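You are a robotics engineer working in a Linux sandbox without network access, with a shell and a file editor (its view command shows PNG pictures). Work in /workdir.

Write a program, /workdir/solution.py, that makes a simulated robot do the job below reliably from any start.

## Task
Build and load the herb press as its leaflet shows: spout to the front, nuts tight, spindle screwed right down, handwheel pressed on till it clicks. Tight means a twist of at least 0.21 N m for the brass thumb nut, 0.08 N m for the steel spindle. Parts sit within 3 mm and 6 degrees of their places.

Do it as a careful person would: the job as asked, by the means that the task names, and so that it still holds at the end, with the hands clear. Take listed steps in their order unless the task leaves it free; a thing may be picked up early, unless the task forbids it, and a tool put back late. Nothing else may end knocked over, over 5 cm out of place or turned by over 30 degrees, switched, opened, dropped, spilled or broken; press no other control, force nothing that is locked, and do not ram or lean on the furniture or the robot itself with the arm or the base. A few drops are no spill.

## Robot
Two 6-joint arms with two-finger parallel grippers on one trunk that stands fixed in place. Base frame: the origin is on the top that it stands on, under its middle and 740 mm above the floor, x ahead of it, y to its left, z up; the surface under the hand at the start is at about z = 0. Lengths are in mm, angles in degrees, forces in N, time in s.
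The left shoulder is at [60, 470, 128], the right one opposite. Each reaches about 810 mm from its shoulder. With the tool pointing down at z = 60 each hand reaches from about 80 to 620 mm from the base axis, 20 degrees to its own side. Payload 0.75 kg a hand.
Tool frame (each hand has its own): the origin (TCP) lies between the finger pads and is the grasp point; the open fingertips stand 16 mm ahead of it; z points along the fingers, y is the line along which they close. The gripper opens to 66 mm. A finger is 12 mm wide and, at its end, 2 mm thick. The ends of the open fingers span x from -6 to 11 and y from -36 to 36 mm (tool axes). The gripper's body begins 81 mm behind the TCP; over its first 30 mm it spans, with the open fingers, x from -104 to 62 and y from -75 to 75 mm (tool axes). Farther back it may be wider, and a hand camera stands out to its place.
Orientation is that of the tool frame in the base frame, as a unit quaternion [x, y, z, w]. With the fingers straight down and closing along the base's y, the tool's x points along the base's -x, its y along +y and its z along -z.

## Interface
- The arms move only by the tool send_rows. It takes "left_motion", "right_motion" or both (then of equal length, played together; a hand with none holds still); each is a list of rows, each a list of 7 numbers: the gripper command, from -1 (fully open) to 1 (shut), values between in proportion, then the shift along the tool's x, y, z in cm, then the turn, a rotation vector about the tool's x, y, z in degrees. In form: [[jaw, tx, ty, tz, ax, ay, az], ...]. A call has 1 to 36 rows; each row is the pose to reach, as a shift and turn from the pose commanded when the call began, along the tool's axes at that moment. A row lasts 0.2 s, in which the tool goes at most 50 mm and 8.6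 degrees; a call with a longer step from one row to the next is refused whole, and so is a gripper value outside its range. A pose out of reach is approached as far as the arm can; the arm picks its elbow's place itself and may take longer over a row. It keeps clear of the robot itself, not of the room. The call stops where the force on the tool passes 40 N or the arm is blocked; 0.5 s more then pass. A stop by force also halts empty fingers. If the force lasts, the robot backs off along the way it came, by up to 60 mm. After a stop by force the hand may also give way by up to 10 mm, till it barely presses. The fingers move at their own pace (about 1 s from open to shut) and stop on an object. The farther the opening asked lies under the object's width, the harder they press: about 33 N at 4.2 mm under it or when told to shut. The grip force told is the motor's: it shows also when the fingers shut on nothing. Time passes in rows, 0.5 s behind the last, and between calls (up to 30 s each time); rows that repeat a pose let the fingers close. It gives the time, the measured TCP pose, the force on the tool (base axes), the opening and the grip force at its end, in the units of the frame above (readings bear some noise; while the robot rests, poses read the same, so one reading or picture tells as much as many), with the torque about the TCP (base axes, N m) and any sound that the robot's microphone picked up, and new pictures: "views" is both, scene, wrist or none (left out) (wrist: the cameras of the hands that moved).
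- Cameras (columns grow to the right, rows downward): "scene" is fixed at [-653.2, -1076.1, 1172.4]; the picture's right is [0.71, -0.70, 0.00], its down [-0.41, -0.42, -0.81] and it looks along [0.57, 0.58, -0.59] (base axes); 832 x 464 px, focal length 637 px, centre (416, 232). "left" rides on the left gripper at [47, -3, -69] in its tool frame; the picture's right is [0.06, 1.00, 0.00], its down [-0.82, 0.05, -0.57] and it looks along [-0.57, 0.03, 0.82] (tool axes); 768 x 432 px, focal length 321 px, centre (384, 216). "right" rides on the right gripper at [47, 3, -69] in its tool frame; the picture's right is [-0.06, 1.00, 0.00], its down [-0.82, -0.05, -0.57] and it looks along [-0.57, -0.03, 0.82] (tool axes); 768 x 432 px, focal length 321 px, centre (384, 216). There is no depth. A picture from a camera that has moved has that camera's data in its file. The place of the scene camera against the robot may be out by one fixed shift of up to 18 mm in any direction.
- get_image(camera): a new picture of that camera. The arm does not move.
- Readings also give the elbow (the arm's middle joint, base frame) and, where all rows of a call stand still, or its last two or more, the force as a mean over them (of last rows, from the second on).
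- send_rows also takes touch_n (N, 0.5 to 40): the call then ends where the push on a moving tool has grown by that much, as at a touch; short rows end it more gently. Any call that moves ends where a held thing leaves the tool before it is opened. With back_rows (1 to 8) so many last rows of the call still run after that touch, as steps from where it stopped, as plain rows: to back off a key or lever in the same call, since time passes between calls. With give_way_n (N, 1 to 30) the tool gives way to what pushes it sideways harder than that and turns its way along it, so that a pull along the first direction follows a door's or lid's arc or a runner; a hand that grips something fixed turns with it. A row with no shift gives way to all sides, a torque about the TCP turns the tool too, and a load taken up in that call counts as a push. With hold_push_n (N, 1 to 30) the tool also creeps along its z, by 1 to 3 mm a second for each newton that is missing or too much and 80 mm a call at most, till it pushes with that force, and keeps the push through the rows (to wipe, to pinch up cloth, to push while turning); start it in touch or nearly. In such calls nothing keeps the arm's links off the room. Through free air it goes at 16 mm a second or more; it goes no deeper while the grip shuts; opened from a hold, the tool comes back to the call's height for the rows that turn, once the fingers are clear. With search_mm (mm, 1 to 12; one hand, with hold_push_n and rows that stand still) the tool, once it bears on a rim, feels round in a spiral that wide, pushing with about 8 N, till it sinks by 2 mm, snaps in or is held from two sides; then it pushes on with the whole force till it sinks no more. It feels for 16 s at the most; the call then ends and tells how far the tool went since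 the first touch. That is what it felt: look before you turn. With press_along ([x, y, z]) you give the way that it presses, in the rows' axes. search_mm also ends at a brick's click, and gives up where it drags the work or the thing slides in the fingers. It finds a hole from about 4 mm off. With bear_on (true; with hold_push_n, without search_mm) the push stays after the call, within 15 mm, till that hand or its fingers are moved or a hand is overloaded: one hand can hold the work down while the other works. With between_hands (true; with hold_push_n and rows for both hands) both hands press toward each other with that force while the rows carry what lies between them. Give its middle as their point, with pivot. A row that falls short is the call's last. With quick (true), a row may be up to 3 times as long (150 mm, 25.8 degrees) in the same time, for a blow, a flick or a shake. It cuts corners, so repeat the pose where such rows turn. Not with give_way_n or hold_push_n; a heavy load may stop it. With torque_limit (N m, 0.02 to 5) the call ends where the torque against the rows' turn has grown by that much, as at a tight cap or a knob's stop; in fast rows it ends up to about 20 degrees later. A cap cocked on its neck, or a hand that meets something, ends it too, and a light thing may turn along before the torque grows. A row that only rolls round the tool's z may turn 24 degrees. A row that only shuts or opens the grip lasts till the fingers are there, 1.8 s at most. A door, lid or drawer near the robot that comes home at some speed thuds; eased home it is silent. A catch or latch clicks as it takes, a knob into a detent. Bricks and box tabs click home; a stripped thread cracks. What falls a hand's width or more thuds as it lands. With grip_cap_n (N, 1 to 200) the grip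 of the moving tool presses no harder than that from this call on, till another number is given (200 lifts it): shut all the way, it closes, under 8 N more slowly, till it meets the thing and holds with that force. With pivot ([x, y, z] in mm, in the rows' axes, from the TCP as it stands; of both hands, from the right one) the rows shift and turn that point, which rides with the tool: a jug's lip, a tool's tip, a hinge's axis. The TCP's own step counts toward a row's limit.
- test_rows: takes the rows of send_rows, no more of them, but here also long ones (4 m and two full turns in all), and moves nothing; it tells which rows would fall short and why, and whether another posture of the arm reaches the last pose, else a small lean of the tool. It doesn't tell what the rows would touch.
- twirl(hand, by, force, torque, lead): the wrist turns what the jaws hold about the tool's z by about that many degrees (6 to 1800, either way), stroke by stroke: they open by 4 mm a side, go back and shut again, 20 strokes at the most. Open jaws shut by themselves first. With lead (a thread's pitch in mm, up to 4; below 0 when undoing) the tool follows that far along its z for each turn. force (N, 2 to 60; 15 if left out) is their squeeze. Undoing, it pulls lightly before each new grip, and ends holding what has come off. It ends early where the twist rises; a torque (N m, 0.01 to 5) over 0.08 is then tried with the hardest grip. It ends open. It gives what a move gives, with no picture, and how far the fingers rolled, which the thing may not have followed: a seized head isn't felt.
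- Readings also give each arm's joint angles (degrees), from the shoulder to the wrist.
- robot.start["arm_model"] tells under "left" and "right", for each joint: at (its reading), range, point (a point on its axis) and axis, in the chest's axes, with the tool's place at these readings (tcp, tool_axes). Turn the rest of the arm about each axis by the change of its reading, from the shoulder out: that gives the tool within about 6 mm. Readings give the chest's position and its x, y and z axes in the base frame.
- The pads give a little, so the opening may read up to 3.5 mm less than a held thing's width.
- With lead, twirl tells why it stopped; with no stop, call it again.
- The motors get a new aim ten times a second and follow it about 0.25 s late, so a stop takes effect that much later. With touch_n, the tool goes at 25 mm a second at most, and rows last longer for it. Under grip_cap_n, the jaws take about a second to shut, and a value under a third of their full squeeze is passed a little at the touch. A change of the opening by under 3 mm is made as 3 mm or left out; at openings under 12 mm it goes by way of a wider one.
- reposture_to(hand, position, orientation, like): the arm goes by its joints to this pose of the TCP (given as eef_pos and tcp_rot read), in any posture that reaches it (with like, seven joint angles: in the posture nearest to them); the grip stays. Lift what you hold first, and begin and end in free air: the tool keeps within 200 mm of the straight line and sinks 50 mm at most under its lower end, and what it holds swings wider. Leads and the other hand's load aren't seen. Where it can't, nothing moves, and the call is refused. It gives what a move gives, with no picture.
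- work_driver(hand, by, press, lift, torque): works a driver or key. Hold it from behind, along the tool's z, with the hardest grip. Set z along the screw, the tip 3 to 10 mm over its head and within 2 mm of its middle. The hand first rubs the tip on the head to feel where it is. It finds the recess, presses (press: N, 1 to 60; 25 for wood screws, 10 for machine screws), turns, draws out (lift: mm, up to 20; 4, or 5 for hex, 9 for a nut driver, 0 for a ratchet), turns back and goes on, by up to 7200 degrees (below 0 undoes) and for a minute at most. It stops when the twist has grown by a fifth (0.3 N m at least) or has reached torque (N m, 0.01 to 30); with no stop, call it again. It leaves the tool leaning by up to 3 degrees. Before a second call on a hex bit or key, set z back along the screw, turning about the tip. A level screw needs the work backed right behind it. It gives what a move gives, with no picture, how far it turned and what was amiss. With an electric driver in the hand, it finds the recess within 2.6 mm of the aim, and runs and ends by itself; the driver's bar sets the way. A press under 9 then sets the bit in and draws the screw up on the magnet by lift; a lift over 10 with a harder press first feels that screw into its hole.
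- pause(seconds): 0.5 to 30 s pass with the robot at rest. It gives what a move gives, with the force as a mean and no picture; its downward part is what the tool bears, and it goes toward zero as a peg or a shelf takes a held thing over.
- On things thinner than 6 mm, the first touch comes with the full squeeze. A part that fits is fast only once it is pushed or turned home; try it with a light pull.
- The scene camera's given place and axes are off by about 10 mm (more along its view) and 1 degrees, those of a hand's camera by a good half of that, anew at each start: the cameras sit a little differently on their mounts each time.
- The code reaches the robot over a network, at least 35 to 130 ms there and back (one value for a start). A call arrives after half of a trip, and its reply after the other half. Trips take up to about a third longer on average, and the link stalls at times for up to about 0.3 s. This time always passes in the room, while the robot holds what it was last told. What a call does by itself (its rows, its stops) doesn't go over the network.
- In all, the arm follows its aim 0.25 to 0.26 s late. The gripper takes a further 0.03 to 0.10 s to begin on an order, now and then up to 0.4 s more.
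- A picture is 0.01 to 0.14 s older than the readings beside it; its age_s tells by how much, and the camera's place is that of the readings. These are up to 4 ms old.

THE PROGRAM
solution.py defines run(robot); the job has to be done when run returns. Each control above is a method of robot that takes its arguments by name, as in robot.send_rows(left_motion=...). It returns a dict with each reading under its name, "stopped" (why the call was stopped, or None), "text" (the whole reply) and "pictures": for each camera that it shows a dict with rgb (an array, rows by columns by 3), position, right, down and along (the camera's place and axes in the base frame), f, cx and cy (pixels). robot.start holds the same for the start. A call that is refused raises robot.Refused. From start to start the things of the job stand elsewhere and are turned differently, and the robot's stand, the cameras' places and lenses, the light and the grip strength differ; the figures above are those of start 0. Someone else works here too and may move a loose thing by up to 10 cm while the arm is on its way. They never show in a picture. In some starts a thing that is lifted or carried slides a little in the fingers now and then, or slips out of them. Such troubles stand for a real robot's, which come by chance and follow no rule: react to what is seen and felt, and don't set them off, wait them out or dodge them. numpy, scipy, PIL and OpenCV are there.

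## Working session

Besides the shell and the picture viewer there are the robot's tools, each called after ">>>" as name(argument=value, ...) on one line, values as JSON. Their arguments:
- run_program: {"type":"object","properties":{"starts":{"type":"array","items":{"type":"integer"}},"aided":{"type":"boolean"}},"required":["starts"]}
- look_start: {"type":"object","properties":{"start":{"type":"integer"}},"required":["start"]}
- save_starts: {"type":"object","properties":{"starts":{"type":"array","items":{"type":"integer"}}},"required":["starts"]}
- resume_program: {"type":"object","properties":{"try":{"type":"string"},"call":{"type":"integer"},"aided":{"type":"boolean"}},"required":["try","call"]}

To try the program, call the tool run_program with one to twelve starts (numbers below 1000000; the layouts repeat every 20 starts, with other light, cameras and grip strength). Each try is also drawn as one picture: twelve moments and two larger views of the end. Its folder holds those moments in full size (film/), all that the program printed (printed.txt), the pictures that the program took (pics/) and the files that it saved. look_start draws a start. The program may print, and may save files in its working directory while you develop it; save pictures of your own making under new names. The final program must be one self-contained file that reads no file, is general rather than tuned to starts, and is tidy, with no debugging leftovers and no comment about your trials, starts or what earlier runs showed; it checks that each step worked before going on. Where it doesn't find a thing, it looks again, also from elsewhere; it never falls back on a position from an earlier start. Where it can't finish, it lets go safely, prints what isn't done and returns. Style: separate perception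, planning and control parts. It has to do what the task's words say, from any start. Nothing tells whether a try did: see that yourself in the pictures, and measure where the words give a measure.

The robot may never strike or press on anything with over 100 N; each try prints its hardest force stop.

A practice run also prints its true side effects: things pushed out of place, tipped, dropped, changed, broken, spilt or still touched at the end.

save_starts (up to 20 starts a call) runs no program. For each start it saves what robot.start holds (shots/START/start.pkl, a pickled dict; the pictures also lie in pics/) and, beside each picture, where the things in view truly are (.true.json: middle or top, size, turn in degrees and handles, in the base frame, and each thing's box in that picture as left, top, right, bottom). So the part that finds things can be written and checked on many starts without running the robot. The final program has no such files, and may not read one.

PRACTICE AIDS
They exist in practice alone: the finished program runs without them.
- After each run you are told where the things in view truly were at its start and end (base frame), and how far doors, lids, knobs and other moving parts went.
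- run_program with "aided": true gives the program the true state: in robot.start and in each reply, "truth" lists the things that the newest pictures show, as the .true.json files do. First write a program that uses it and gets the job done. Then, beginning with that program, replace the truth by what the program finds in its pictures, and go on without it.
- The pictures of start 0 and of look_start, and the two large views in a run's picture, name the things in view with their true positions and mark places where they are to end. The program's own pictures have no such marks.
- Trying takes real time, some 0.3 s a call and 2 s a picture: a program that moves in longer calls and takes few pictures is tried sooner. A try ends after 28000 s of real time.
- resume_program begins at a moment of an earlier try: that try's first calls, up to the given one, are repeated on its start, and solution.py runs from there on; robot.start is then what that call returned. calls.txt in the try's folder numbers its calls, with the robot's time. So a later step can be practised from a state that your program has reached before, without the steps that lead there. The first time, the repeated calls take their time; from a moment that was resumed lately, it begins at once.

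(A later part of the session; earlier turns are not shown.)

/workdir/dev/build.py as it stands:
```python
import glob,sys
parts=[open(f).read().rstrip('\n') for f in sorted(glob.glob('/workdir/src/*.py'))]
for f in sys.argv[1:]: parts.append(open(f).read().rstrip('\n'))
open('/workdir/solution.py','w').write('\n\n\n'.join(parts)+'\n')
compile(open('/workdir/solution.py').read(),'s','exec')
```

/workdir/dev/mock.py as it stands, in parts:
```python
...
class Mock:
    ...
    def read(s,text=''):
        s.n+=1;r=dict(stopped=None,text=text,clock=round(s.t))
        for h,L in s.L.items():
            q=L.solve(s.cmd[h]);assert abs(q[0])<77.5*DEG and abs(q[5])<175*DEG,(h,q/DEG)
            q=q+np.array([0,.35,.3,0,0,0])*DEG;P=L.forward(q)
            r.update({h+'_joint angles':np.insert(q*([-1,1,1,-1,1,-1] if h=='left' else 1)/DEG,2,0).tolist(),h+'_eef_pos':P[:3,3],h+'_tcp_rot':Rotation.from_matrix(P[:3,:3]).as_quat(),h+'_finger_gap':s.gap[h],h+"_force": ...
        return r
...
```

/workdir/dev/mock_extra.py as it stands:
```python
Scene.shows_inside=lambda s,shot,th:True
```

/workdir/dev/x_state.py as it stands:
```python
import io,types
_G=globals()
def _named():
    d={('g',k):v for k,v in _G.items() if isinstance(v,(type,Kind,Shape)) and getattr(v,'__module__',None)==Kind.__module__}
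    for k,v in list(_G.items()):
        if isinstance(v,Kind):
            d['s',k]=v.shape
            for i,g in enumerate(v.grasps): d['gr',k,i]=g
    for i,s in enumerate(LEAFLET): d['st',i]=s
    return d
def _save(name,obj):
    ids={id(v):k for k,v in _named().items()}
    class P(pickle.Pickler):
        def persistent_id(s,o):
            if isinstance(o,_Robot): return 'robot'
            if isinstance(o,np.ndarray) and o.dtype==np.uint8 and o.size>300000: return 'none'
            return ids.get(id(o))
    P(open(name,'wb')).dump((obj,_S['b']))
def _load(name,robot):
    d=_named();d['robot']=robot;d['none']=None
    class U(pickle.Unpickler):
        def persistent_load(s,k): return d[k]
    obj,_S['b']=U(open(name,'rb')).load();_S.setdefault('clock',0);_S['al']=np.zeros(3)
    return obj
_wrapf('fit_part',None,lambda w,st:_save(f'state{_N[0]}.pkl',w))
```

```bash
cd /workdir && sed -i 's/h+"_force":\[0,0,0\]/h+"_force":[0,0,0],h+"_grip_force":0/' dev/mock.py; OMP_NUM_THREADS=1 timeout 550 python3 dev/mock.py -l 3 10 13 14 15 16 17 6 | grep -v "is built"; python3 dev/build.py dev/x_log.py dev/x_state.py
```

```text
3 pan:l0 siev:l0 cyli:r-16 bag:r16 divi:l0 bag:r16 ram:r16 pill:l0 pill:l25 cros:r25 nut:l-3 nut:l0 nut:l16 nut:r0 spin:l-91@163,325 spin:l45 spin:l0 hand:l8 calls 543 pics 130 t 697 cpu 8
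10 pan:r0 siev:l0 cyli:r-16 bag:r16 divi:l0 bag:r16 ram:r16 pill:l0 pill:l25 cros:l8 nut:l-3 nut:l0 nut:l16 nut:r0 spin:l-91@174,119 spin:l45 spin:l0 hand:l0 calls 540 pics 130 t 684 cpu 8
13 pan:r30 siev:l0 cyli:l0 bag:l8 divi:l0 bag:l25 ram:r-35 pill:l0 pill:l0 cros:l8 nut:l-3 nut:l0 nut:l3 nut:l0 spin:l60 spin:l0 hand:l0 calls 517 pics 126 t 644 cpu 6
14 pan:r10 siev:l0 cyli:r-16 bag:r16 divi:l0 bag:l16 ram:r16 pill:l0 pill:l25 cros:l-8 nut:l-3 nut:l0 nut:l16 nut:r0 spin:l0 spin:l0 hand:l0 calls 521 pics 126 t 655 cpu 6
15 pan:r0 siev:l8 cyli:r0 bag:r0 divi:l16 bag:r0 ram:r0 pill:l16 pill:l45 cros:r-16 nut:l0 nut:l0 nut:l8@215,-5 nut:r3 nut:r0 spin:l25 spin:r0 hand:l25 calls 544 pics 130 t 693 cpu 6
16 pan:r0 siev:l0 cyli:l8 bag:l0 divi:l0 bag:r35 ram:r16 pill:l0 pill:l25 cros:l16 nut:l-3 nut:l0 nut:l16 nut:r0 spin:l0 spin:l0 hand:l0 calls 514 pics 126 t 632 cpu 7
17 pan:l-10 siev:l0 cyli:l0 bag:l8 divi:l0 bag:r8@275,-5 bag:l0 ram:l-8 pill:l0 pill:l0 cros:l-8 nut:l-3 nut:l0 nut:l0 nut:l0 spin:l0 spin:l0 hand:l0 calls 532 pics 130 t 655 cpu 7
6 pan:r0 siev:l0 cyli:r-16 bag:r16 divi:l0 bag:r16 ram:l8 pill:l0 pill:l25 cros:l-25 nut:l0 nut:l0 nut:l16 nut:r0 spin:l0 spin:l0 hand:l0 calls 521 pics 126 t 654 cpu 6
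```

>>> run_program(starts=[0,2,3,4,5,7,8,9,13,15], aided=true)

```text
start 0: the simulator could not run this start; take another

start 2: the simulator could not run this start; take another

start 3: the program ran to its end; ended at 1343 s after 702 calls; force stops 0; side effects: none; picture: runs/032_start3/film.png
truly, at the start (base frame, mm): drip pan middle [461.0, 59.0, 10.0], turned 170.0 degrees; brass sieve middle [337.0, 310.0, 27.0], turned -80.0 degrees; perforated cylinder middle [299.0, -123.0, 30.0], turned 78.0 degrees; herb bag middle [221.0, -127.0, 10.0], turned -120.0 degrees; white divider middle [351.0, 231.0, 25.0], turned -80.0 degrees; herb bag middle [469.0, -159.0, 10.0], turned -103.0 degrees; steel ram middle [531.0, -228.0, 15.0], turned -165.0 degrees; black pillar middle [472.0, 333.0, 59.0], turned -80.0 degrees; black pillar middle [482.0, 277.0, 59.0], turned -80.0 degrees; blue crossbeam middle [139.0, -79.0, 9.0], turned 101.0 degrees; brass thumb nut middle [407.0, 329.0, 18.0], turned -80.0 degrees; brass thumb nut middle [416.0, 280.0, 18.0], turned -80.0 degrees; steel spindle middle [449.0, 152.0, 11.0], turned 135.0 degrees; red handwheel middle [145.0, 192.0, 9.0], turned -36.0 degrees; wooden parts board middle [406.0, 276.0, 20.0], turned -80.0 degrees; green sprayer middle [280.0, -405.0, 46.0], turned -59.0 degrees
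truly, at the end (base frame, mm): drip pan middle [339.0, 51.0, 24.0], turned -92.0 degrees; brass sieve middle [349.0, 51.0, 23.0], turned 174.0 degrees; perforated cylinder middle [349.0, 51.0, 53.0], turned -133.0 degrees; steel ram middle [349.0, 51.0, 83.0], turned -164.0 degrees; black pillar middle [349.0, 122.0, 63.0], turned -110.0 degrees; black pillar middle [350.0, -21.0, 63.0], turned -110.0 degrees; blue crossbeam middle [349.0, 49.0, 121.0], turned 90.0 degrees; brass thumb nut middle [350.0, 122.0, 137.0], turned -86.0 degrees; brass thumb nut middle [350.0, -22.0, 137.0], turned -87.0 degrees; steel spindle middle [196.0, 311.0, 11.0], turned -51.0 degrees; red handwheel middle [145.0, 192.0, 9.0], turned -36.0 degrees; green sprayer middle [280.0, -455.0, 46.0], turned -28.0 degrees; green sprayer middle [230.0, -455.0, 46.0], turned 65.0 degrees; green sprayer middle [280.0, -405.0, 46.0], turned -59.0 degrees; green sprayer middle [230.0, -405.0, 46.0], turned 34.0 degrees; green sprayer middle [280.0, -505.0, 46.0], turned 3.0 degrees
Trying again: the thumb nut is not where it was.
Trying again: the spindle is not where it was.
Trying again: the spindle is not where it was.
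Trying again: the spindle is not where it was.
Trying again: the spindle is not where it was.
Trying again: the spindle is not where it was.
Trying again: the spindle is not where it was.
Trying again: the spindle is not where it was.
Trying again: the spindle is not where it was.
Trying again: the spindle is not where it was.
Trying again: the spindle is not where it was.
Trying again: the spindle is not where it was.
Stopped: the spindle is not where it was. Not done: spindle, handwheel.

start 4: the simulator could not run this start; take another

start 5: the simulator could not run this start; take another

start 7: the program ran to its end; ended at 1696 s after 857 calls; force stops 0; side effects: none; picture: runs/032_start7/film.png
truly, at the start (base frame, mm): drip pan middle [284.0, -278.0, 10.0], turned -105.0 degrees; brass sieve middle [323.0, 272.0, 27.0], turned -88.0 degrees; perforated cylinder middle [432.0, -239.0, 30.0], turned -92.0 degrees; herb bag middle [463.0, 42.0, 10.0], turned 150.0 degrees; white divider middle [326.0, 192.0, 25.0], turned -88.0 degrees; herb bag middle [483.0, -365.0, 10.0], turned -111.0 degrees; steel ram middle [549.0, -258.0, 15.0], turned 149.0 degrees; black pillar middle [460.0, 276.0, 59.0], turned -88.0 degrees; black pillar middle [462.0, 219.0, 59.0], turned -88.0 degrees; blue crossbeam middle [167.0, -78.0, 9.0], turned 142.0 degrees; brass thumb nut middle [414.0, 283.0, 18.0], turned -145.0 degrees; brass thumb nut middle [397.0, 231.0, 18.0], turned -88.0 degrees; steel spindle middle [407.0, 177.0, 47.0], turned -88.0 degrees; red handwheel middle [119.0, 101.0, 9.0], turned 160.0 degrees; wooden parts board middle [387.0, 229.0, 20.0], turned -88.0 degrees; orange cap middle [245.0, 350.0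, 20.0], turned -90.0 degrees
truly, at the end (base frame, mm): drip pan middle [339.0, -50.0, 24.0], turned -95.0 degrees; brass sieve middle [349.0, -51.0, 23.0], turned -88.0 degrees; perforated cylinder middle [350.0, -51.0, 53.0], turned -63.0 degrees; steel ram middle [351.0, -51.0, 83.0], turned 134.0 degrees; black pillar middle [350.0, -122.0, 63.0], turned -132.0 degrees; black pillar middle [350.0, 23.0, 63.0], turned -118.0 degrees; blue crossbeam middle [349.0, -50.0, 121.0], turned -90.0 degrees; brass thumb nut middle [350.0, 22.0, 137.0], turned 167.0 degrees; brass thumb nut middle [350.0, -122.0, 137.0], turned 177.0 degrees; red handwheel middle [349.0, -50.0, 173.0], turned -140.0 degrees; green sprayer middle [280.0, -505.0, 46.0], turned -59.0 degrees; green sprayer middle [230.0, -505.0, 46.0], turned 34.0 degrees; green sprayer middle [280.0, -555.0, 46.0], turned -28.0 degrees; green sprayer middle [230.0, -555.0, 46.0], turned 65.0 degrees; green sprayer middle [280.0, -605.0, 46.0], turned 3.0 degrees; pink sprayer holder middle [255.0, -555.0, 24.0], turned -90.0 degrees
Trying again: the cylinder is not in its place.
Trying again: the cylinder was not found.
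Trying again: the thumb nut is not tight.
The press is built and loaded.

start 8: the simulator could not run this start; take another

start 9: the simulator could not run this start; take another

start 13: the program did not end by itself; ended at 86 s after 48 calls; force stops 0; side effects: none; picture: runs/032_start13/film.png
truly, at the start (base frame, mm): drip pan middle [449.0, -179.0, 10.0], turned -88.0 degrees; brass sieve middle [347.0, 448.0, 27.0], turned -105.0 degrees; perforated cylinder middle [477.0, 230.0, 30.0], turned 124.0 degrees; herb bag middle [246.0, -76.0, 10.0], turned -77.0 degrees; white divider middle [326.0, 371.0, 25.0], turned -105.0 degrees; herb bag middle [477.0, -55.0, 10.0], turned 124.0 degrees; steel ram middle [593.0, -144.0, 15.0], turned 105.0 degrees; black pillar middle [479.0, 411.0, 59.0], turned -105.0 degrees; black pillar middle [464.0, 356.0, 59.0], turned -105.0 degrees; blue crossbeam middle [298.0, -6.0, 9.0], turned 0.0 degrees; brass thumb nut middle [418.0, 435.0, 18.0], turned -105.0 degrees; brass thumb nut middle [424.0, 382.0, 18.0], turned 161.0 degrees; steel spindle middle [384.0, 274.0, 11.0], turned 43.0 degrees; red handwheel middle [154.0, 293.0, 9.0], turned -33.0 degrees; green sprayer middle [280.0, -305.0, 46.0], turned -59.0 degrees; green sprayer middle [230.0, -305.0, 46.0], turned 34.0 degrees
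truly, at the end (base frame, mm): drip pan middle [449.0, -179.0, 10.0], turned -88.0 degrees; brass sieve middle [347.0, 448.0, 27.0], turned -105.0 degrees; perforated cylinder middle [477.0, 230.0, 30.0], turned 124.0 degrees; herb bag middle [246.0, -76.0, 10.0], turned -77.0 degrees; white divider middle [326.0, 371.0, 25.0], turned -105.0 degrees; herb bag middle [477.0, -55.0, 10.0], turned 124.0 degrees; steel ram middle [593.0, -144.0, 15.0], turned 105.0 degrees; black pillar middle [479.0, 411.0, 59.0], turned -105.0 degrees; black pillar middle [464.0, 356.0, 59.0], turned -105.0 degrees; blue crossbeam middle [298.0, -6.0, 9.0], turned 0.0 degrees; brass thumb nut middle [418.0, 435.0, 18.0], turned -105.0 degrees; brass thumb nut middle [424.0, 382.0, 18.0], turned 161.0 degrees; steel spindle middle [384.0, 274.0, 11.0], turned 43.0 degrees; red handwheel middle [154.0, 293.0, 9.0], turned -33.0 degrees; green sprayer middle [280.0, -305.0, 46.0], turned -59.0 degrees; green sprayer middle [230.0, -305.0, 46.0], turned 34.0 degrees

start 15: the simulator could not run this start; take another
```

```bash
cd /workdir; free -m; nproc; dmesg 2>/dev/null | tail -5; ls -la runs/ | grep 032; for s in 0 2 3 7 13; do echo == $s; ls runs/032_start$s 2>/dev/null | tr '\n' ' '; tail -3 runs/032_start$s/printed.txt 2>/dev/null | cut -c1-300; tail -1 runs/032_start$s/trace.txt 2>/dev/null| cut -c1-200; done; ps aux --sort=-rss | head -5 | cut -c1-200
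```

```text
               total        used        free      shared  buff/cache   available
Mem:            3984         347        3459          13         401        3637
Swap:              0           0           0
2
drwxr-xr-x  4 agent agent 4096 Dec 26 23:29 032_start0
drwxr-xr-x  4 agent agent 4096 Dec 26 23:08 032_start13
drwxr-xr-x  4 agent agent 4096 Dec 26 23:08 032_start15
drwxr-xr-x  4 agent agent 4096 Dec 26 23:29 032_start2
drwxr-xr-x  4 agent agent 4096 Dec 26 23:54 032_start3
drwxr-xr-x  4 agent agent 4096 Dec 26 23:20 032_start4
drwxr-xr-x  4 agent agent 4096 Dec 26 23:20 032_start5
drwxr-xr-x  4 agent agent 4096 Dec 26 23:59 032_start7
drwxr-xr-x  4 agent agent 4096 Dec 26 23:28 032_start8
drwxr-xr-x  4 agent agent 4096 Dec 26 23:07 032_start9
== 0
pics printed.txt scene.pkl solution.py state121.pkl state41.pkl state68.pkl state91.pkl trace.txt Trying again: the cylinder is not in its place.
  #128 TROUBLE the cylinder is not in its place
== 2
pics printed.txt scene.pkl solution.py state102.pkl state132.pkl state41.pkl state79.pkl trace.txt #132 t=242.8 PICK herb bag right 16 True [116.3 -208.0 0.0][0.0 0.0 0.0]
== 3
aims.pkl calls.txt film film.png log.pkl pics printed.txt scene.pkl solution.py state125.pkl state152.pkl state173.pkl state201.pkl state224.pkl state257.pkl state294.pkl state323.pkl state41.pkl state427.pkl state431.pkl state563.pkl state592.pkl state603.pkl state614.pkl state623.pkl state632.pkl state641.pkl state653.pkl state662.pkl state671.pkl state68.pkl state680.pkl state692.pkl state94.pkl trace.txt Trying again: the spindle is not where it was.
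Trying again: the spindle is not where it was.
Stopped: the spindle is not where it was. Not done: spindle, handwheel.
end 702 1342.6 2902 285
== 7
aims.pkl calls.txt film film.png log.pkl pics printed.txt scene.pkl solution.py state134.pkl state195.pkl state196.pkl state219.pkl state244.pkl state275.pkl state305.pkl state337.pkl state41.pkl state425.pkl state452.pkl state555.pkl state664.pkl state693.pkl state74.pkl state804.pkl state98.pkl trace.txt Trying again: the cylinder was not found.
Trying again: the thumb nut is not tight.
The press is built and loaded.
end 857 1695.5 3168 267
== 13
calls.txt film film.png pics printed.txt scene.pkl solution.py state41.pkl trace.txt   #47 align True off [0.9 0.2 0.0 0.0 0.0 -0.1] h4.4 
USER       PID %CPU %MEM    VSZ   RSS TTY      STAT START   TIME COMMAND
root         1  0.5  0.3  65912 13920 ?        S<Ll 18:41   1:45 /process_api --firecracker-init --addr 0.0.0.0:2024 --max-ws-buffer-size 32768 --block-local-connections --log-vsock-port 5002 --contro
agent     1966  0.0  0.1   7112  4216 ?        R    23:59   0:00 ps aux --sort=-rss
agent     1968  0.0  0.0   7696  3348 ?        S    23:59   0:00 cut -c1-200
```

```bash
cd /workdir && cat > dev/sm.sh <<'E'
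#!/bin/bash
# sm.sh RUN : anomalies only
grep -E "^====|TROUBLE|STOP|heard|None|align False|inside|CHECKED|find|^end|Trace|Error|hold False|slid\? True|tight" /workdir/runs/$1/trace.txt | sed -E "s/ +/ /g; s/pic([0-9]+) [0-9.]+\/[0-9]+( \[[^]]*\])?/p\1/; s/; the commanded pose is now the measured one//; s/\[0.0 0.0 /[0 0 /; s/stops so far[^|]*\| //; s/stopped in //; s/ true\[[^]]*\]//; s/send_rows //; s/-?[0-9]+:(-?[0-9.]+)/\1/g; s/\{'torque_limit': 0.1\} STOP row [0-9]+ \([a-z]+ hand\): the torque grew by the amount asked/tq/" | awk '/^====/{printf "\n"} {printf "%s;", $0}' | cut -c1-${2:-900}; echo
E
chmod +x dev/sm.sh; dev/sm.sh 032_start7; dev/sm.sh 032_start3 700
```

```text
==== #41 t=50.6 drip pan; #67 align False off [-0.3 -0.5 0.0 0.1 0.1 -0.1] h2.9 ; CHECKED [-0.3 -1.1 -0.6] err[0.2 -1.2 -0.6] tilt 0 yaw -95.0;
==== #74 t=164.7 sieve; CHECKED [-0.3 0.8 -0.3] err[0.4 0.3 -0.3] tilt 0;
==== #98 t=241.5 cylinder; #128 p35 locate cylinder 0.57/285 None; #130 p36 locate cylinder 0.58/313 None; #132 p37 locate cylinder 0.54/322 None; #134 p38 locate cylinder 0.49/296 None; #134 TROUBLE the cylinder is not in its place;
==== #134 t=304.3 cylinder; #135 p39 locate cylinder 0.50/302 None; #137 p40 locate cylinder 0.59/280 None; #139 p41 locate cylinder 0.55/308 None; #141 p42 locate cylinder 0.48/300 None; #141 TROUBLE the cylinder is not in its place; #144 p43 #147 pic44 0.54/573 [0.1 0.2 -0.2] find 2 [(np.float64(0.33), '[1.8 7.0 10.0][0 0 0.0]', ' err[2.8 8.0 -13.0] tilt 0')]; #150 p45 find 3 [(np.float64(0.34), '[4.5 4.4 10.0][0 0 0.0]', ' err[5.5 5.4 -13.0] tilt 0')]; #153 p46 find 4 [(np.float64(0.34), '[4.9 4.3 10.0][0 0 0.0]', ' err[5.9 5.3 -13.0] tilt 0')]; #157 p47 find 5 []; #160 p48 find 6 [(np.float64(0.3), '[7.8 -0.9 10.0][0 0 0.0]', ' err[8.8 0.1 -13.0]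 tilt 0')]; #163 p49 find 7 []; #166 p50 find 8 []; #168 p51 #170 pic52 0.54/447 [0.1 -0.0 -0.0] #172 pic53 0.60/320 [0.6 0.5 -0.1] #174 pic54 0.00/0 #176 pic55 0.63/68 [-0.0 0.0 -0.1] #178 pic56 0.53/579 [0.1 0.2 -0.1] #180 pic57 0.59/767 [0
==== #195 t=455.0 cylinder; CHECKED [2.3 0.3 -1.7] err[2.5 0.5 -1.7] tilt 0;
==== #196 t=455.0 herb bag; #219 p71 inside True 144 [0.22 -0.21 -2.19] [0.01 0.50 0.01] err[1.7 1.6 0.0] tilt 0; CHECKED [0 0 0.0] err[1.7 1.6 0.0] tilt 0;
==== #219 t=511.1 divider; #234 p75 hold False 0.22/116 0.24/116 [-0.8 0.1 -1.1 0.0 0.2 -0.0] [0.6 1.4 138.2][-0.0 0.4 -15.2] err[-1.4 0.4 0.2] tilt 1; #244 p77 inside True 117 [-0.11 0.19 -1.15] [0.00 0.00 0.98] err[0.7 -0.4 0.0] tilt 0; CHECKED [0 0 0.0] err[0.7 -0.4 0.0] tilt 0;
==== #244 t=551.9 herb bag; #275 p83 inside True 160 [0.21 -0.38 -1.49] [0.04 0.91 0.00] err[0.7 0.6 0.0] tilt 0; CHECKED [0 0 0.0] err[0.7 0.6 0.0] tilt 0;
==== #275 t=601.8 ram; CHECKED [-0.7 -0.5 -0.1] err[-0.2 0.1 0.9] tilt 0;
==== #305 t=651.3 pillar; CHECKED [1.4 -1.7 1.5] err[2.2 -4.0 1.5] tilt 0;
==== #337 t=712.5 pillar; #391 align False off [0.2 -0.5 0.0 -0.2 -0.0 -0.0] h4.2 ; #423 p105 locate pillar 0.00/0 None; CHECKED [0.0 -0.6 -1.0] err[0.3 -1.2 -1.0] tilt 0;
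==== #425 t=864.8 crossbeam; CHECKED [-0.6 -0.2 -1.4] err[0.4 -0.1 -1.4] tilt 0 yaw -90.0;
==== #452 t=908.7 thumb nut; #464 align False off [-0.7 0.1 0.0 0.1 0.3 0.0] h5.3 ; CHECKED [-0.4 0.5 0.4] err[-0.4 0.5 0.4] tilt 0; #491 p121 locate thumb nut 0.30/173 None; #496 p122 locate thumb nut 0.30/173 None; #503 p123 locate thumb nut 0.31/173 None; #508 p124 locate thumb nut 0.32/173 None; #514 p125 locate thumb nut 0.30/173 None; #522 p126 locate thumb nut 0.31/173 None; #527 p127 locate thumb nut 0.31/173 None; #529 tq; 0.15 0.20 0.26 0.19 0.16 0.22 0.32 0.37 tight True; #541 p128 locate thumb nut 0.33/173 None; 0.35 0.30 tight True; #553 p129 locate thumb nut 0.30/173 None; CHECKED [0.4 0.0 -1.7] err[0.4 0.0 -1.2] tilt 0;
==== #555 t=1115.7 thumb nut; CHECKED [-0.3 0.3 -0.9] err[-0.3 0.3 -0.9] tilt 0; #624 p143 locate thumb nut 0.32/174 None; #629 p144 locate thumb nut 0.33/173 None; #634 p145 locate thumb nut 0.33/174 None; #639 p146 locate thumb nut 0.33/173 None; #656 tq; 0.17 0.32 0.34 tight True; #664 TROUBLE the thumb nut is not tight;
==== #664 t=1341.0 thumb nut; CHECKED [0.8 0.5 0.9] err[0.8 0.5 1.4] tilt 0; #679 tq; 0.19 0.36 0.44 tight True; 0.40 0.34 tight True; CHECKED [0.7 0.3 0.8] err[0.7 0.3 1.3] tilt 0;
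==== #693 t=1382.2 spindle; CHECKED [-0.5 0.6 1.5] err[-0.9 1.5 1.0] tilt 0; #740 align False off [-0.4 -1.0 0.0 -0.2 0.1 0.1] h5.0 ; #788 tq; 0.15 0.14 0.13 0.24 0.27 tight True; 0.27 0.34 tight True; CHECKED [0.7 -0.1 0.1] err[0.5 -0.4 -0.4] tilt 0;
==== #804 t=1605.0 handwheel; CHECKED [-0.8 0.1 1.4] err[0.2 0.0 0.4] tilt 0; #853 {} heard: snap; CHECKED [-1.6 -0.5 1.6] err[-0.6 -0.6 1.6] tilt 0;end 857 1695.5 3168 267;


==== #41 t=52.2 drip pan; CHECKED [-0.3 1.1 -0.4] err[0.1 0.5 -0.4] tilt 0 yaw -92.0;
==== #68 t=122.1 sieve; CHECKED [-0.4 -0.1 -0.5] err[0.1 -0.1 -0.5] tilt 0;
==== #94 t=195.5 cylinder; #121 p35 locate cylinder 0.57/296 None; #123 p36 locate cylinder 0.59/311 None; CHECKED [-0.3 -0.1 1.0] err[0.9 -1.7 1.1] tilt 0;
==== #125 t=252.8 herb bag; #152 p43 inside True 109 [0.20 -0.03 -2.64] [0.00 0.12 0.00] err[0.7 -3.2 0.0] tilt 0; CHECKED [0 0 0.0] err[0.7 -3.2 0.0] tilt 0;
==== #152 t=327.0 divider; #173 p49 inside True 160 [-0.12 0.19 -1.10] [0.00 0.00 0.96] err[-0.3 -0.2 0.0] tilt 0; CHECKED [0 0 0.0] err[-0.3 -0.2 0.0] tilt 0;
==== #173 t=362.9 herb bag; #201 p55 inside True 160 [0.20 -0.37 -1.57] [0.03 0.91 0.00] err[-0.3 -1.2 0.0] tilt 0; CHECKED [0 0 0.0] err[-0.3 -1.2 0.0] tilt 0;
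==== #201 t=412.4 ram; CHECKED [-0.0 -0.6 0.0] err[-0.4 -0.8 1.0] tilt 0;
==== #224 t=450.5 pillar; CHECKED [0.2 -0.4 -1.8] err[3.3 -2.3 -1.7] tilt 0;
==== #257 t=510.2 pillar; CHECKED [0.1 0.5 -0.9] err[-0.0 -0.5 -0.9] tilt 0;
==== #294 t=570.2 crossbeam; CHECKED [-0.9 -0.7 -0.9] err[0.1 0.3 -0.9] tilt 0 yaw 90.0;
==== #323 t=622.2 thumb nut; CHECKED [-0.2 -0.1 0.7] err[-0.1 -0.1 0.7] tilt 0; #362 p88 locate thumb nut 0.33/171 None; #367 p89 locate thumb nut 0.30/172 None; #387 p92 locate thumb nut 0.33/171 None; #399 tq; 0.16 0.26 0.18 0.16 0.20 0.25 0.30 0.29 0.28 0.28 0.20 0.13 0.23 0.33 0.44 tight True; #418 p95 locate thumb nut 0.32/172 None; 0.13 0.25 0.35 0.39 tight True; CHECKED [0.6 -0.4 -0.3] err[0.6 -0.4 0.2] tilt 0;
==== #427 t=831.4 thumb nut; #431 p97 locate thumb nut 0.02/141 None; #431 TROUBLE the thumb nut is not where it was;
==== #431 t=841.5 thumb nut; #434 p98 #437 pic99 0.62/173 [0.1 -0.1 0.2] find 2 [(np.float64(0.6), '[127.8 245.2 10.0][0 0 0.0]', ' err[-0.2 -0.8 -0.5] tilt 0')]; CHECKED [0.6 0.2 -0.5] err[0.6 0.2 -0.5] tilt 0; #479 p108 locate thumb nut 0.30/173 None; #486 p109 locate thumb nut 0.32/172 None; #491 p110 locate thumb nut 0.32/173 None; #509 tq; 0.07 0.01 0.05 0.04 0.08 0.09 0.06 tight False; #522 tq; 0.06 0.11 0.07 0.09 0.10 0.16 0.14 0.20 0.26 0.32 0.30 0.40 tight True; 0.35 0.26 0.26 0.17 0.15 0.24 0.29 0.32 0.30 0.14 0.16 0.28 0.27 0.09 0.12 0.07 0.05 #558 {} STOP row 2 (right hand): the held thing left the tool; -0.01 tight True; CHECKED [-0.0 0.1 -1.0] err[-0.0 0.1 -0.5] tilt 0;
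==== #563 t=1091.6 spindle; #592 p121 locate spindle 0.30/253 None; #592 TROUBLE the spindle is not where it was;
==== #592 t=1148.9 spindle; #595 p122 #598 pic123 0.62/116 [-0.1 -0.1 -0.0] find 2 [(np.float64(0.46), '[-190.5 260.9 4.7][56.6 -0.9 -0.9]', ' err[0.5 -0.6 -0.4] tilt 81')]; #603 p125 locate spindle 0.30/253 None; #603 TROUBLE the spindle is not where it was;
==== #603 t=1166.7 spindle; #606 p126 #609 pic127 0.60/120 [0.0 0.1 -0.1] find 2 [(np.float64(0.48), '[-190.3 260.7 4.7][56.6 -0.7 -0.7]', ' err[0.8 -0.7 -0.4] tilt 81')]; #614 p129 locate spindle 0.27/251 None; #614 TROUBLE the spindle is not where it was;
==== #614 t=1184.3 spindle; #617 p130 #620 pic131 0.61/124 [-0.1 -0.0 0.1] find 2 [(np.float64(0.47), '[-190.5 261.0 4.7][56.6 -0.8 -0.8]', ' err[0.6 -0.5 -0.4] tilt 81')]; #623 p132 locate spindle 0.30/252 None; #623 TROUBLE the spindle is not where it was;
==== #623 t=1199.6 spindle; #626 p133 #629 pic134 0.61/119 [0.1 0.0 0.1] find 2 [(np.float64(0.47), '[-190.6 260.6 4.7][56.6 -0.7 -0.7]', ' err[0.4 -0.9 -0.4] tilt 81')]; #632 p135 locate spindle 0.33/253 None; #632 TROUBLE the spindle is not where it was;
==== #632 t=1214.7 spindle; #635 p136 #638 pic137 0.60/122 [-0.0 -0.0 -0.0] find 2 [(np.float64(0.47), '[-190.3 260.6 4.7][56.6 -0.6 -0.7]', ' err[0.7 -0.9 -0.4] tilt 81')]; #641 p138 locate spindle 0.31/253 None; #641 TROUBLE the spindle is not where it was;
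==== #641 t=1230.2 spindle; #644 p139 #647 pic140 0.60/119 [0.1 -0.0 0.1] find 2 [(np.float64(0.45), '[-190.3 260.6 4.7][56.6 -0.7 -0.7]', ' err[0.7 -0.9 -0.4] tilt 81')]; #650 p141 find 3 [(np.float64(0.47), '[-191.5 261.0 4.7][56.6 -0.9 -0.9]', ' err[-0.4 -0.6 -0.4] tilt 81')]; #653 p142 locate spindle 0.30/252 None; #653 TROUBLE the spindle is not where it was;
==== #653 t=1254.5 spindle; #656 p143 #659 pic144 0.61/120 [-0.1 0.1 -0.1] find 2 [(np.float64(0.46), '[-190.5 260.8 4.7][56.6 -0.8 -0.8]', ' err[0.6 -0.7 -0.4] tilt 81')]; #662 p145 locate spindle 0.31/252 None; #662 TROUBLE the spindle is not where it was;
==== #662 t=1269.8 spindle; #665 p146 #668 pic147 0.61/124 [-0.0 -0.1 -0.0] find 2 [(np.float64(0.45), '[-190.5 260.9 4.7][56.6 -1.0 -1.0]', ' err[0.6 -0.7 -0.4] tilt 81')]; #671 p148 locate spindle 0.31/253 None; #671 TROUBLE the spindle is not where it was;
==== #671 t=1285.1 spindle; #674 p149 #677 pic150 0.61/120 [-0.0 0.0 -0.0] find 2 [(np.float64(0.46), '[-190.5 260.7 4.7][56.6 -0.8 -0.8]', ' err[0.6 -0.8 -0.4] tilt 81')]; #680 p151 locate spindle 0.29/252 None; #680 TROUBLE the spindle is not where it was;
==== #680 t=1300.3 spindle; #683 p152 #686 pic153 0.61/115 [0.1 0.1 -0.1] find 2 [(np.float64(0.44), '[-190.1 260.6 4.7][56.6 -0.8 -0.8]', ' err[0.9 -1.0 -0.4] tilt 81')]; #689 p154 find 3 [(np.float64(0.48), '[-191.3 260.4 4.7][56.6 -0.4 -0.4]', ' err[-0.2 -0.9 -0.4] tilt 81')]; #692 p155 locate spindle 0.29/253 None; #692 TROUBLE the spindle is not where it was;
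==== #692 t=1324.4 spindle; #695 p156 #698 pic157 0.60/123 [0.1 -0.1 0.1] find 2 [(np.float64(0.47), '[-190.5 260.7 4.7][56.6 -0.8 -0.8]', ' err[0.5 -0.9 -0.4] tilt 81')]; #701 p158 locate spindle 0.32/253 None; #701 TROUBLE the spindle is not where it was;end 702 1342.6 2902 285;
```

```bash
cd /workdir && for s in 0 2 4 5 8; do echo; echo "#### $s"; dev/sm.sh 032_start$s; done; cat dev/logs.py dev/chk.py dev/mfit.py
```

```text
#### 0

==== #41 t=51.4 drip pan; CHECKED [-0.6 -0.4 0.1] err[0.1 0.1 -0.1] tilt 0 yaw -85.0;
==== #68 t=135.8 sieve; CHECKED [-0.4 0.6 -0.4] err[0.3 0.3 -0.4] tilt 0;
==== #91 t=213.6 cylinder; #115 p35 locate cylinder 0.55/275 None; #117 p36 locate cylinder 0.54/290 None; #119 p37 locate cylinder 0.53/316 None; #121 p38 locate cylinder 0.55/313 None; #121 TROUBLE the cylinder is not in its place;
==== #121 t=264.8 cylinder; #122 p39 locate cylinder 0.54/310 None; #124 p40 locate cylinder 0.52/275 None; #126 p41 locate cylinder 0.53/317 None; #128 p42 locate cylinder 0.54/310 None; #128 TROUBLE the cylinder is not in its place;


#### 2

==== #41 t=49.1 drip pan; #73 align False off [0.0 -0.9 0.0 -0.2 0.1 0.1] h2.6 ; CHECKED [0.0 -0.9 0.0] err[0.5 -0.7 0.1] tilt 0 yaw -91.0;
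==== #79 t=132.8 sieve; CHECKED [-0.3 0.0 -0.4] err[0.6 0.2 -0.4] tilt 0;
==== #102 t=197.4 cylinder; #126 align False off [0.6 0.2 0.0 0.1 0.1 -0.1] h7.1 ; CHECKED [0.6 1.0 -1.0] err[-0.2 0.6 -1.0] tilt 0;
==== #132 t=242.8 herb bag;


#### 4

==== #41 t=47.6 drip pan; #67 align False off [0.0 -1.1 0.0 0.1 -0.1 -0.0] h0.7 ; CHECKED [-0.2 -1.3 -0.6] err[0.3 0.5 -0.6] tilt 0 yaw -85.0;
==== #73 t=127.1 sieve;


#### 5

==== #41 t=49.6 drip pan; #45 p18 locate drip pan 0.03/343 None; #45 TROUBLE the drip pan is not where it was;
==== #45 t=85.0 drip pan; #48 p19 #51 pic20 0.56/193 [-0.4 -0.2 -0.4] find 2 [(np.float64(0.7), '[-134.6 -283.7 0.0][0 0 70.5]', ' err[-0.1 0.4 0.0] tilt 0 yaw -20.0')]; #62 {} STOP row 1 (right hand): the force on the tool passed its limit at 40 N (the readings are from after the stop); CHECKED [-0.5 -0.4 -0.4] err[-0.1 -0.0 -0.4] tilt 0 yaw -92.0;
==== #82 t=143.3 sieve;


#### 8

==== #41 t=48.4 drip pan; CHECKED [-0.8 -0.6 -0.4] err[0.7 -0.6 -0.4] tilt 0 yaw -94.0;
==== #68 t=118.6 sieve; CHECKED [0.3 -0.0 -0.6] err[0.3 0.3 -0.6] tilt 0;
==== #92 t=155.6 cylinder; #121 p35 locate cylinder 0.51/200 None; #123 p36 locate cylinder 0.57/290 None; #125 p37 locate cylinder 0.56/314 None; #127 p38 locate cylinder 0.60/319 None; #127 TROUBLE the cylinder is not in its place;
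==== #127 t=248.1 cylinder; #128 p39 locate cylinder 0.60/318 None; #130 p40 locate cylinder 0.56/281 None; #132 p41 locate cylinder 0.56/312 None; #134 p42 locate cylinder 0.58/316 None; #134 TROUBLE the cylinder is not in its place; #137 p43 #140 pic44 0.58/562 [0.1 -0.3 0.3] find 2 [(np.float64(0.39), '[5.8 -3.0 10.0][0 0 0.0]', ' err[7.8 -3.0 -13.0] tilt 0')]; #143 p45 find 3 [(np.float64(0.36), '[4.4 -3.9 10.0][0 0 0.0]', ' err[6.4 -3.9 -13.0] tilt 0')]; #146 p46 find 4 [(np.float64(0.36), '[3.9 -4.2 10.0][0 0 0.0]', ' err[5.9 -4.2 -13.0] tilt 0')]; #150 p47 find 5 [(np.float64(0.38), '[4.5 -0.6 10.0][0 0 0.0]', ' err[6.5 -0.6 -13.0] tilt 0')];

from core import *
KN={k.name:k for k in KIT}
def loadlog(run):
    P,B=pickle.load(open(f'runs/{run}/log.pkl','rb'));return P,B
class LV(Shot):
    def __init__(s,p):
        View.__init__(s,dict(rgb=cv2.imdecode(p['jpg'],1)[:,:,::-1],f=p['f'],cx=384,cy=216),p['tool']@p['mount'],[Body(finger_shape(round(p['gap'])),p['tool'])])
        s.tool=p['tool'];s.camera=type('C',(),dict(wood=p['wood']));s.p=p
    def doubt(s,pt): return spread(.5,.1)
def tpose(t,B):
    n=t['name'].split()[-1];c=np.array(t['centre'],float);y=t['yaw']*DEG;k=[k for k in KIT if k.name.split()[-1]==n][0]
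    c[2]-=k.height/2;R=rot_z(y+(np.pi/2 if n in('pan','crossbeam') else 0))
    if n=='pan': c+=R[:,0]*10.5
    return frame(c+B[:3,3]-[350,round(B[1,3]/50)*50,0],R)
def zoom(v,c,size,bodies=(),out=380,text='',blockers=()):
    p,d=v.project(c);s=size*v.focal/d;z=out/s
    im=cv2.warpAffine(v.rgb[:,:,::-1],np.array([[1/z,0,p[0]-s/2],[0,1/z,p[1]-s/2]]),(out,out),flags=cv2.INTER_CUBIC|cv2.WARP_INVERSE_MAP)
    if len(bodies):
        e=outline(v,bodies,blockers)
        for q,t in zip(e.pixels,e.tints):cv2.circle(im,tuple(((q-p+s/2)*z*8).astype(int)),7,(0,255,0) if t.any() else (255,0,255),-1,cv2.LINE_AA,3)
    im=im[::-1,::-1].copy();cv2.putText(im,text,(4,14),0,.5,(0,0,255),1,cv2.LINE_AA);return im
if __name__=='__main__':
    # run  pic:kind[:t|n|b] ...   t=truth overlay, n=none, b=believed
    ims=[];P,B=loadlog(sys.argv[1])
    for a in sys.argv[2:]:
        if '_start' in a: P,B=loadlog(a);continue
        i,n,m,*sz=(a+':b').split(':')[:4] if a.count(':')<2 else a.split(':');p=P[int(i)];v=LV(p);k=[k for k in KIT if n in k.name][0]
        if m=='t' or (m=='n' and p['truth']): C=[tpose(t,B) for t in p['truth'] if t['name'].split()[-1]==k.name.split()[-1]]
        else: C=[T for nm,T in p['things'] if nm==k.name]
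        T=min(C,key=lambda T:np.linalg.norm(T[:3,3]-v.tool[:3,3]))
        ims.append(zoom(v,carry(T,(0,0,k.face*.8)),float(sz[0]) if sz and sz[0]!='b' else k.radius*2.9,[] if m=='n' else [Body(k.shape,T)],text=a))
    grid(ims,4)
from logs import *
# errors of on-table / in-hand fits against truth: RUNS kinds sizedoubt
for r in sys.argv[1].split(','):
    P,B=loadlog(r)
    for i,p in enumerate(P):
        if i<18: continue
        v=None
        for t in p['truth'] or []:
            n=t['name'].split()[-1]
            if n not in sys.argv[2].split(',') or t['tilt']>3: continue
            k=[k for k in KIT if k.name.split()[-1]==n][0];Q=tpose(t,B);c=carry(Q,(0,0,k.face))
            if v is None:
                if r<'011':p['tool']=shifted(p['tool'],UP)
                v=LV(p)
            if np.linalg.norm(c-v.eye)>170 or not v.within(v.project(c)[0]): continue
            o=f'{r} {i} {n} d{np.linalg.norm(c-v.eye):.0f}'
            for sd in (1e-5,.004,.015):
                f=fit_bodies(v,[Body(k.shape,Q)],c,spread((2,2,1),(.3,.3,.3)),width=6,size_doubt=sd);o+=f' | {f.score:.2f}/{f.count} {twist_between(Q,f.motion@Q)[:3].round(1)}'
            print(o)
from surv import *
import logs
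def cylinder(p): return Shape().solid(Tube(p['R'],0,59,p['br']+.2)).ring(p['R'],p['z']).ring(p['bore'],p['zi']).ring(p['br'],p['z0'])
def bag(p): return Shape((-.3,-.6,-1),soft=True).solid(Tube(p['R'],p['z0'],p['z'])).ring(p['R'],p['z']).ring(p['R'],p['z0']).barrel(p['R'],(0,0,7),(0,0,13))
def pan(p):
    S=Shape(None,2.).solid(Tube(49,0,19.5,p['bore']),Tube(48,0,p['floor']),Tube(p['pr']-.3,0,p['pz']-.3),block((-70,-49),(-4,4),(p['sz']-4,p['sz']+4)))
    return S.ring(p['R'],p['z']).ring(p['bore'],p['zi']).ring(p['fr'],p['floor']).ring(p['pr'],p['pz']).barrel(p['sr'],(-69,0,p['sz']),(-51,0,p['sz']))
def sieve(p): return Shape((1,.7,-1.2)).drum(p['R'],p['z0'],p['z'],p['bore']).solid(Tube(29,0,p['floor'],p['hole'])).ring(p['hole'],p['floor']).ring(p['fr'],p['floor'])
def ram(p): return Shape().solid(Tube(p['R'],0,p['z']),Tube(p['sr'],0,29.2)).ring(p['R'],p['z']).ring(p['tr'],p['tz']).barrel(p['sr'],(0,0,10),(0,0,29)).ring(p['sr'],p['z'])
def divider(p): return Shape((1,1,1)).solid(Tube(p['R'],p['z0'],p['z'])).ring(p['R'],p['z']).ring(p['R'],p['z0'])
def pillar(p): return Shape((-1,-1,-1)).solid(Tube(p['R'],0,p['z'],p['m'])).ring(p['R'],p['z']).ring(p['m'],p['zi']).barrel(p['R'],(0,0,1),(0,0,97)).ring(p['R'],p['z0'])
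def nut(p): return Shape((1,.7,-1.2),1.).drum(p['R'],p['z0'],p['z'],p['m']).solid(Tube(8,0,6,3.66))
def spindle(p):
    S=Shape(None,1.).drum(p['R'],p['c0'],p['c1']).solid(Tube(p['sr'],60,74),Tube(p['tr'],25,52),Tube(p['pr'],.5,30))
    return S.ring(p['top'],p['tz']).barrel(p['sr'],(0,0,65),(0,0,74)).barrel(p['tr'],(0,0,28),(0,0,47)).barrel(p['pr'],(0,0,3),(0,0,22))
def handwheel(p): return Shape((1,-1,-.5),ripple=.55).drum(p['R'],p['z0'],p['z']).solid(Tube(p['T'],5,p['tz']),Tube(10,0,6)).ring(p['T'],p['tz'])
def crossbeam(p):
    S=Shape((-1,0,1),2.).slab((-p['w'],p['w']),(-p['l'],p['l']),(p['z0'],p['z']))
    return S.ring(p['c'],p['hz'],tinted=False).ring(p['h'],p['hz'],(0,72),False).ring(p['h'],p['hz'],(0,-72),False)
P=dict(cylinder=dict(R=24.8,z=59.5,bore=23.6,zi=57,br=23,z0=0),bag=dict(R=21.3,z=14,z0=4),
 pan=dict(R=48.9,z=19.5,bore=46,zi=19.5,floor=5,fr=44.6,pr=2.8,pz=9,sr=5.3,sz=12.5),sieve=dict(R=29.94,z0=0,z=10,bore=27.2,floor=4.8,hole=4.47,fr=26.2),
 ram=dict(R=22.33,z=8.5,sr=9.08,tr=7.95,tz=30),divider=dict(R=22,z=5.3,z0=1.45),pillar=dict(R=8.84,z=97.5,m=5.7,zi=98,z0=.5),nut=dict(R=13.6,z0=5.5,z=14.6,m=3.66),
 spindle=dict(R=12.5,c0=51.2,c1=64.7,sr=4.7,tr=5.5,pr=4.7,top=3.9,tz=75),handwheel=dict(R=26.7,z0=5,z=15.8,T=25.3,tz=18),crossbeam=dict(w=13.9,l=87.9,z0=1,z=18,hz=18,c=6.42,h=4.77))
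def gather(names,runs,surveys,far=330):
    G={n:[] for n in names}
    for s in surveys:
        shots,T,B=loadsurvey(s)
        for t in T:
            n=t['name'].split()[-1];Q=truthpose(t)
            if n in G and Q is not None:
                c=carry(Q,(0,0,KN[n].face));vs=[v for v in shots if np.linalg.norm(c-v.eye)<far+60 and v.sees(c[None])[0]]
                G[n]+=[(v,Q,'s') for v in vs]
    for r in runs:
        dz=1. if r<'011' else 0
        Pp,B=logs.loadlog(r)
        for p in Pp[18:]:
            v=None
            for t in p['truth'] or []:
                n=t['name'].split()[-1]
                if n in G and t['tilt']<2:
                    Q=logs.tpose(t,B);c=carry(Q,(0,0,KN[n].face))
                    if v is None: p['tool']=shifted(p['tool'],dz*UP);v=logs.LV(p)
                    if np.linalg.norm(c-v.eye)<190 and v.sees(c[None])[0] and np.linalg.norm(Q[:2,3]-B[:2,3])>90: G[n].append((v,Q,'c'))
    return G
if __name__=='__main__':
  names=sys.argv[1].split(',');G=gather(names,sys.argv[2].split(','),[int(x) for x in sys.argv[3].split(',') if x])
  for n in names:
    build=globals()[n];groups=[];out=[]
    for v,Q,tag in G[n]:
        cov=spread((1,1,.5),(.15,.15,1)) if tag=='s' else spread((.6,.6,.3),(.15,.15,1))
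        f=fit_bodies(v,[Body(KN[n].shape,Q)],Q[:3,3],spread((2,2,2),(.2,.2,1)),width=4);out.append((tag=='c',f.score,*twist_between(Q,f.motion@Q)[:3]))
        if f.score>.3:
            w=View(dict(rgb=v.rgb,f=v.focal,cx=384,cy=216),inverse(Q)@v.pose,[b.moved(inverse(Q)) for b in v.blockers]);groups.append(dict(views=[(w,None)],pose=frame(),pivot=np.zeros(3),cov=cov*.15))
    out=np.array(out);print(n,len(groups),'far',np.median(out[out[:,0]==0],0)[1:],'close',out[out[:,0]==1][:,1:].round(1).tolist())
    for rep in range(2):calibrate_shape(lambda p,a:[Body(build(p))],P[n],list(P[n]),groups,iters=4,verbose=rep,sig={k:1 for k in P[n]})
```

```bash
cd /workdir && for s in 0 7 4; do awk '/==== .* sieve/{exit} /==== /{p=1} p' runs/032_start$s/trace.txt | grep -E "locate|hold|slid|PICK|gripped|dip" | sed -E "s/ +/ /g; s/pic([0-9]+) [0-9.]+\/[0-9]+( \[[^]]*\])?/p\1/" | cut -c1-200; done; echo; grep -B7 -A4 "#62 " runs/032_start5/trace.txt | cut -c1-220
```

```text
#41 t=51.4 PICK drip pan right -10 True [-199.2 -232.7 0.0][0.0 0.0 -38.1]
 #45 p18 locate drip pan 0.59/340 [-199.8 -234.5 -0.5][-0.5 -0.0 -41.2] err[0.2 -0.6 -0.6] true[-208 -227 10] tilt 0 yaw -128.0
 #47 p19 locate drip pan 0.57/333 [-199.6 -234.7 -0.5][-0.7 -0.2 -41.2] err[0.4 -0.8 -0.6] true[-208 -227 10] tilt 0 yaw -128.0
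 #50 dip to 11.6 short 0.1 xy [0.5 -0.2] F [-0.6, 0.8, 2.4]
 #51 gripped gap 2.7 33.2 [-0.4 0.0 0.1 -0.0 -0.3 -0.0]
 #53 p20 hold True 0.47/271 0.47/274 [-0.9 0.2 -0.1 -0.3 -0.1 0.1] [-200.6 -237.7 26.0][-0.8 0.0 -41.5] err[0.4 -0.7 -1.1] true[-209 -230 37] tilt 0 yaw -127.0
 #57 p21 hold True 0.51/273 0.52/272 [-0.8 0.4 -0.2 -0.9 -0.4 0.1] [1.9 1.8 76.6][-2.0 -1.5 -0.4] err[-0.9 0.6 -0.8] true[-8 1 87] tilt 2 yaw -86.0
 #59 p22 slid? False 0.55/273 0.55/272 err[-0.5 0.8 -0.8] true[-10 -1 33] tilt 0 yaw -85.0
 #65 dip to 16.0 short -2.0 xy [-0.9 -0.6] F [2.1, 1.5, 7.2]
 #65 dip to 14.0 short -0.0 xy [-0.9 -0.6] F [2.1, 1.5, 7.2]
 #68 p23 locate drip pan 0.67/330 [-0.3 -0.3 14.1][-0.6 -0.3 2.7] err[0.1 0.1 -0.1] true[-11 -1 24] tilt 0 yaw -85.0
#41 t=50.6 PICK drip pan right 0 True [-56.0 -229.5 0.0][0.0 0.0 -15.6]
 #44 p18 locate drip pan 0.60/331 [-55.7 -231.0 -0.4][0.1 -0.0 -13.7] err[0.1 -0.6 -0.3] true[-66 -228 10] tilt 0 yaw -105.0
 #46 p19 locate drip pan 0.51/301 [-53.9 -229.2 0.9][0.0 0.4 -13.1] err[1.8 1.3 0.9] true[-66 -228 10] tilt 0 yaw -105.0
 #50 dip to 13.5 short -0.5 xy [0.3 0.6] F [-0.6, -0.7, -0.1]
 #51 gripped gap 3.2 33.6 [0.7 0.0 -0.5 -0.0 0.2 0.0]
 #53 p20 hold True 0.48/266 0.49/267 [-0.2 -0.6 1.0 0.5 0.2 -0.1] [-52.7 -228.2 25.8][-0.3 0.7 -12.6] err[-1.0 -1.8 -1.3] true[-62 -224 37] tilt 0 yaw -108.0
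 #55 p21 hold True 0.52/267 0.53/266 [-0.2 -0.7 1.1 0.6 0.1 -0.2] [-0.2 0.4 75.6][-0.0 0.1 0.3] err[-0.7 -1.6 -1.4] true[-10 2 87] tilt 0 yaw -95.0
 #57 p22 slid? False 0.53/267 0.53/265 err[-0.1 -1.3 -1.4] true[-10 2 36] tilt 1 yaw -95.0
 #68 dip to 16.0 short 0.0 xy [-0.5 -1.5] F [-0.2, -1.5, -1.5]
 #71 dip to 14.0 short -0.6 xy [-0.4 -1.4] F [1.2, 0.4, -0.2]
 #74 p23 locate drip pan 0.66/328 [-0.3 -1.4 13.4][-0.1 0.7 -0.4] err[0.2 -1.2 -0.6] true[-11 0 24] tilt 0 yaw -95.0
#41 t=47.6 PICK drip pan right 0 True [-95.5 -216.9 0.0][0.0 0.0 11.0]
 #44 p18 locate drip pan 0.65/277 [-94.5 -218.1 -0.7][-0.2 0.2 10.9] err[0.2 -0.0 -0.7] true[-105 -220 10] tilt 0 yaw -75.0
 #46 p19 locate drip pan 0.60/252 [-94.4 -217.8 -0.8][-0.5 0.3 10.8] err[0.2 0.3 -0.9] true[-105 -220 10] tilt 0 yaw -75.0
 #49 dip to 12.1 short 0.3 xy [-0.3 0.2] F [-0.8, 0.3, 0.8]
 #50 gripped gap 2.8 31.6 [0.3 0.0 0.3 0.0 0.1 -0.0]
 #52 p20 hold True 0.52/219 0.52/220 [0.2 -0.5 1.1 1.1 -0.2 0.2] [-97.4 -220.9 22.6][-1.7 0.2 10.3] err[-1.0 0.2 -1.7] true[-107 -223 34] tilt 1 yaw -75.0
 #54 p21 hold True 0.56/222 0.56/223 [0.2 -0.6 1.1 1.2 -0.5 0.4] [-1.9 -2.3 72.1][0.2 0.3 -0.1] err[-0.3 0.8 -0.9] true[-12 -3 83] tilt 1 yaw -85.0
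 #56 p22 slid? False 0.55/223 0.55/223 err[-0.8 0.9 -1.0] true[-10 -1 37] tilt 0 yaw -85.0
 #69 dip to 16.0 short -0.1 xy [-0.4 -1.6] F [-2.3, -3.3, -1.4]
 #70 dip to 14.0 short 0.0 xy [-0.5 -1.5] F [-2.5, -2.1, -1.1]
 #73 p23 locate drip pan 0.67/276 [-0.2 -1.5 13.4][-0.1 0.6 0.5] err[0.3 0.5 -0.6] true[-11 -2 24] tilt 0 yaw -85.0

#51 t=96.2 PICK drip pan right 0 True [-134.6 -283.7 0.0][0.0 0.0 70.5]
  #54 pic21 0.00/0      locate drip pan 0.57/315 [-133.8 -284.5 -0.4][-0.4 0.2 71.5] err[0.8 -0.5 -0.3] true[-138 -294 10] tilt 0 yaw -20.0
  #55 align True off [-0.0 0.4 -0.0 0.1 0.2 -0.1] h4.9 [53 -10 140 1 49 -115]
  #56 pic22 0.00/0      locate drip pan 0.56/305 [-133.6 -284.8 -0.5][-0.6 0.4 71.9] err[1.1 -0.7 -0.5] true[-138 -294 10] tilt 0 yaw -20.0
  #56 align True off [-0.5 0.7 -0.0 0.3 0.5 -0.5] h5.0 [53 -10 140 1 49 -115]
  #57 align True off [-0.1 -0.4 -0.0 0.1 0.0 -0.1] h5.2 
  #61 dip to 12.2 short 3.5 xy [1.5 0.6] F [-3.9, -6.2, 29.6]
   #62 send_rows {} STOP stops so far: 1, the hardest at 40 N | stopped in row 1 (right hand): the force on the tool passed its limit at 40 N (the readings are from after the stop); the commanded pose is now the measured
  #62 gripped gap 4.3 0.1 [-1.6 0.0 3.5 0.0 -0.6 -0.0]
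  #64 pic23 0.00/0      hold True 0.51/243 0.53/240 [1.5 0.7 5.8 -1.1 -0.3 2.9] [-131.2 -285.4 24.6][-0.1 1.4 69.7]  err[1.1 -1.0 -0.1] true[-136 -294 35] tilt 1 yaw -22.0
  #68 pic24 0.73/52 [-0.7 0.3 0.3]     hold True 0.53/245 0.53/245 [1.7 0.8 6.1 -1.2 -0.1 2.9] [-0.9 -1.6 73.6][0.1 0.6 -0.1]  err[0.6 -0.5 -1.4] true[-12 -1 85] tilt 0 yaw -92.0
  #69 align True off [-0.4 -0.2 -0.0 0.2 0.0 -0.1] h-3.7 [65 51 44 -0 85 -34]
  #70 pic25 0.69/62 [-0.6 0.4 0.1]     slid? False 0.53/246 0.53/246  err[0.2 -0.3 -0.5] true[-12 0 28] tilt 0 yaw -92.0
```

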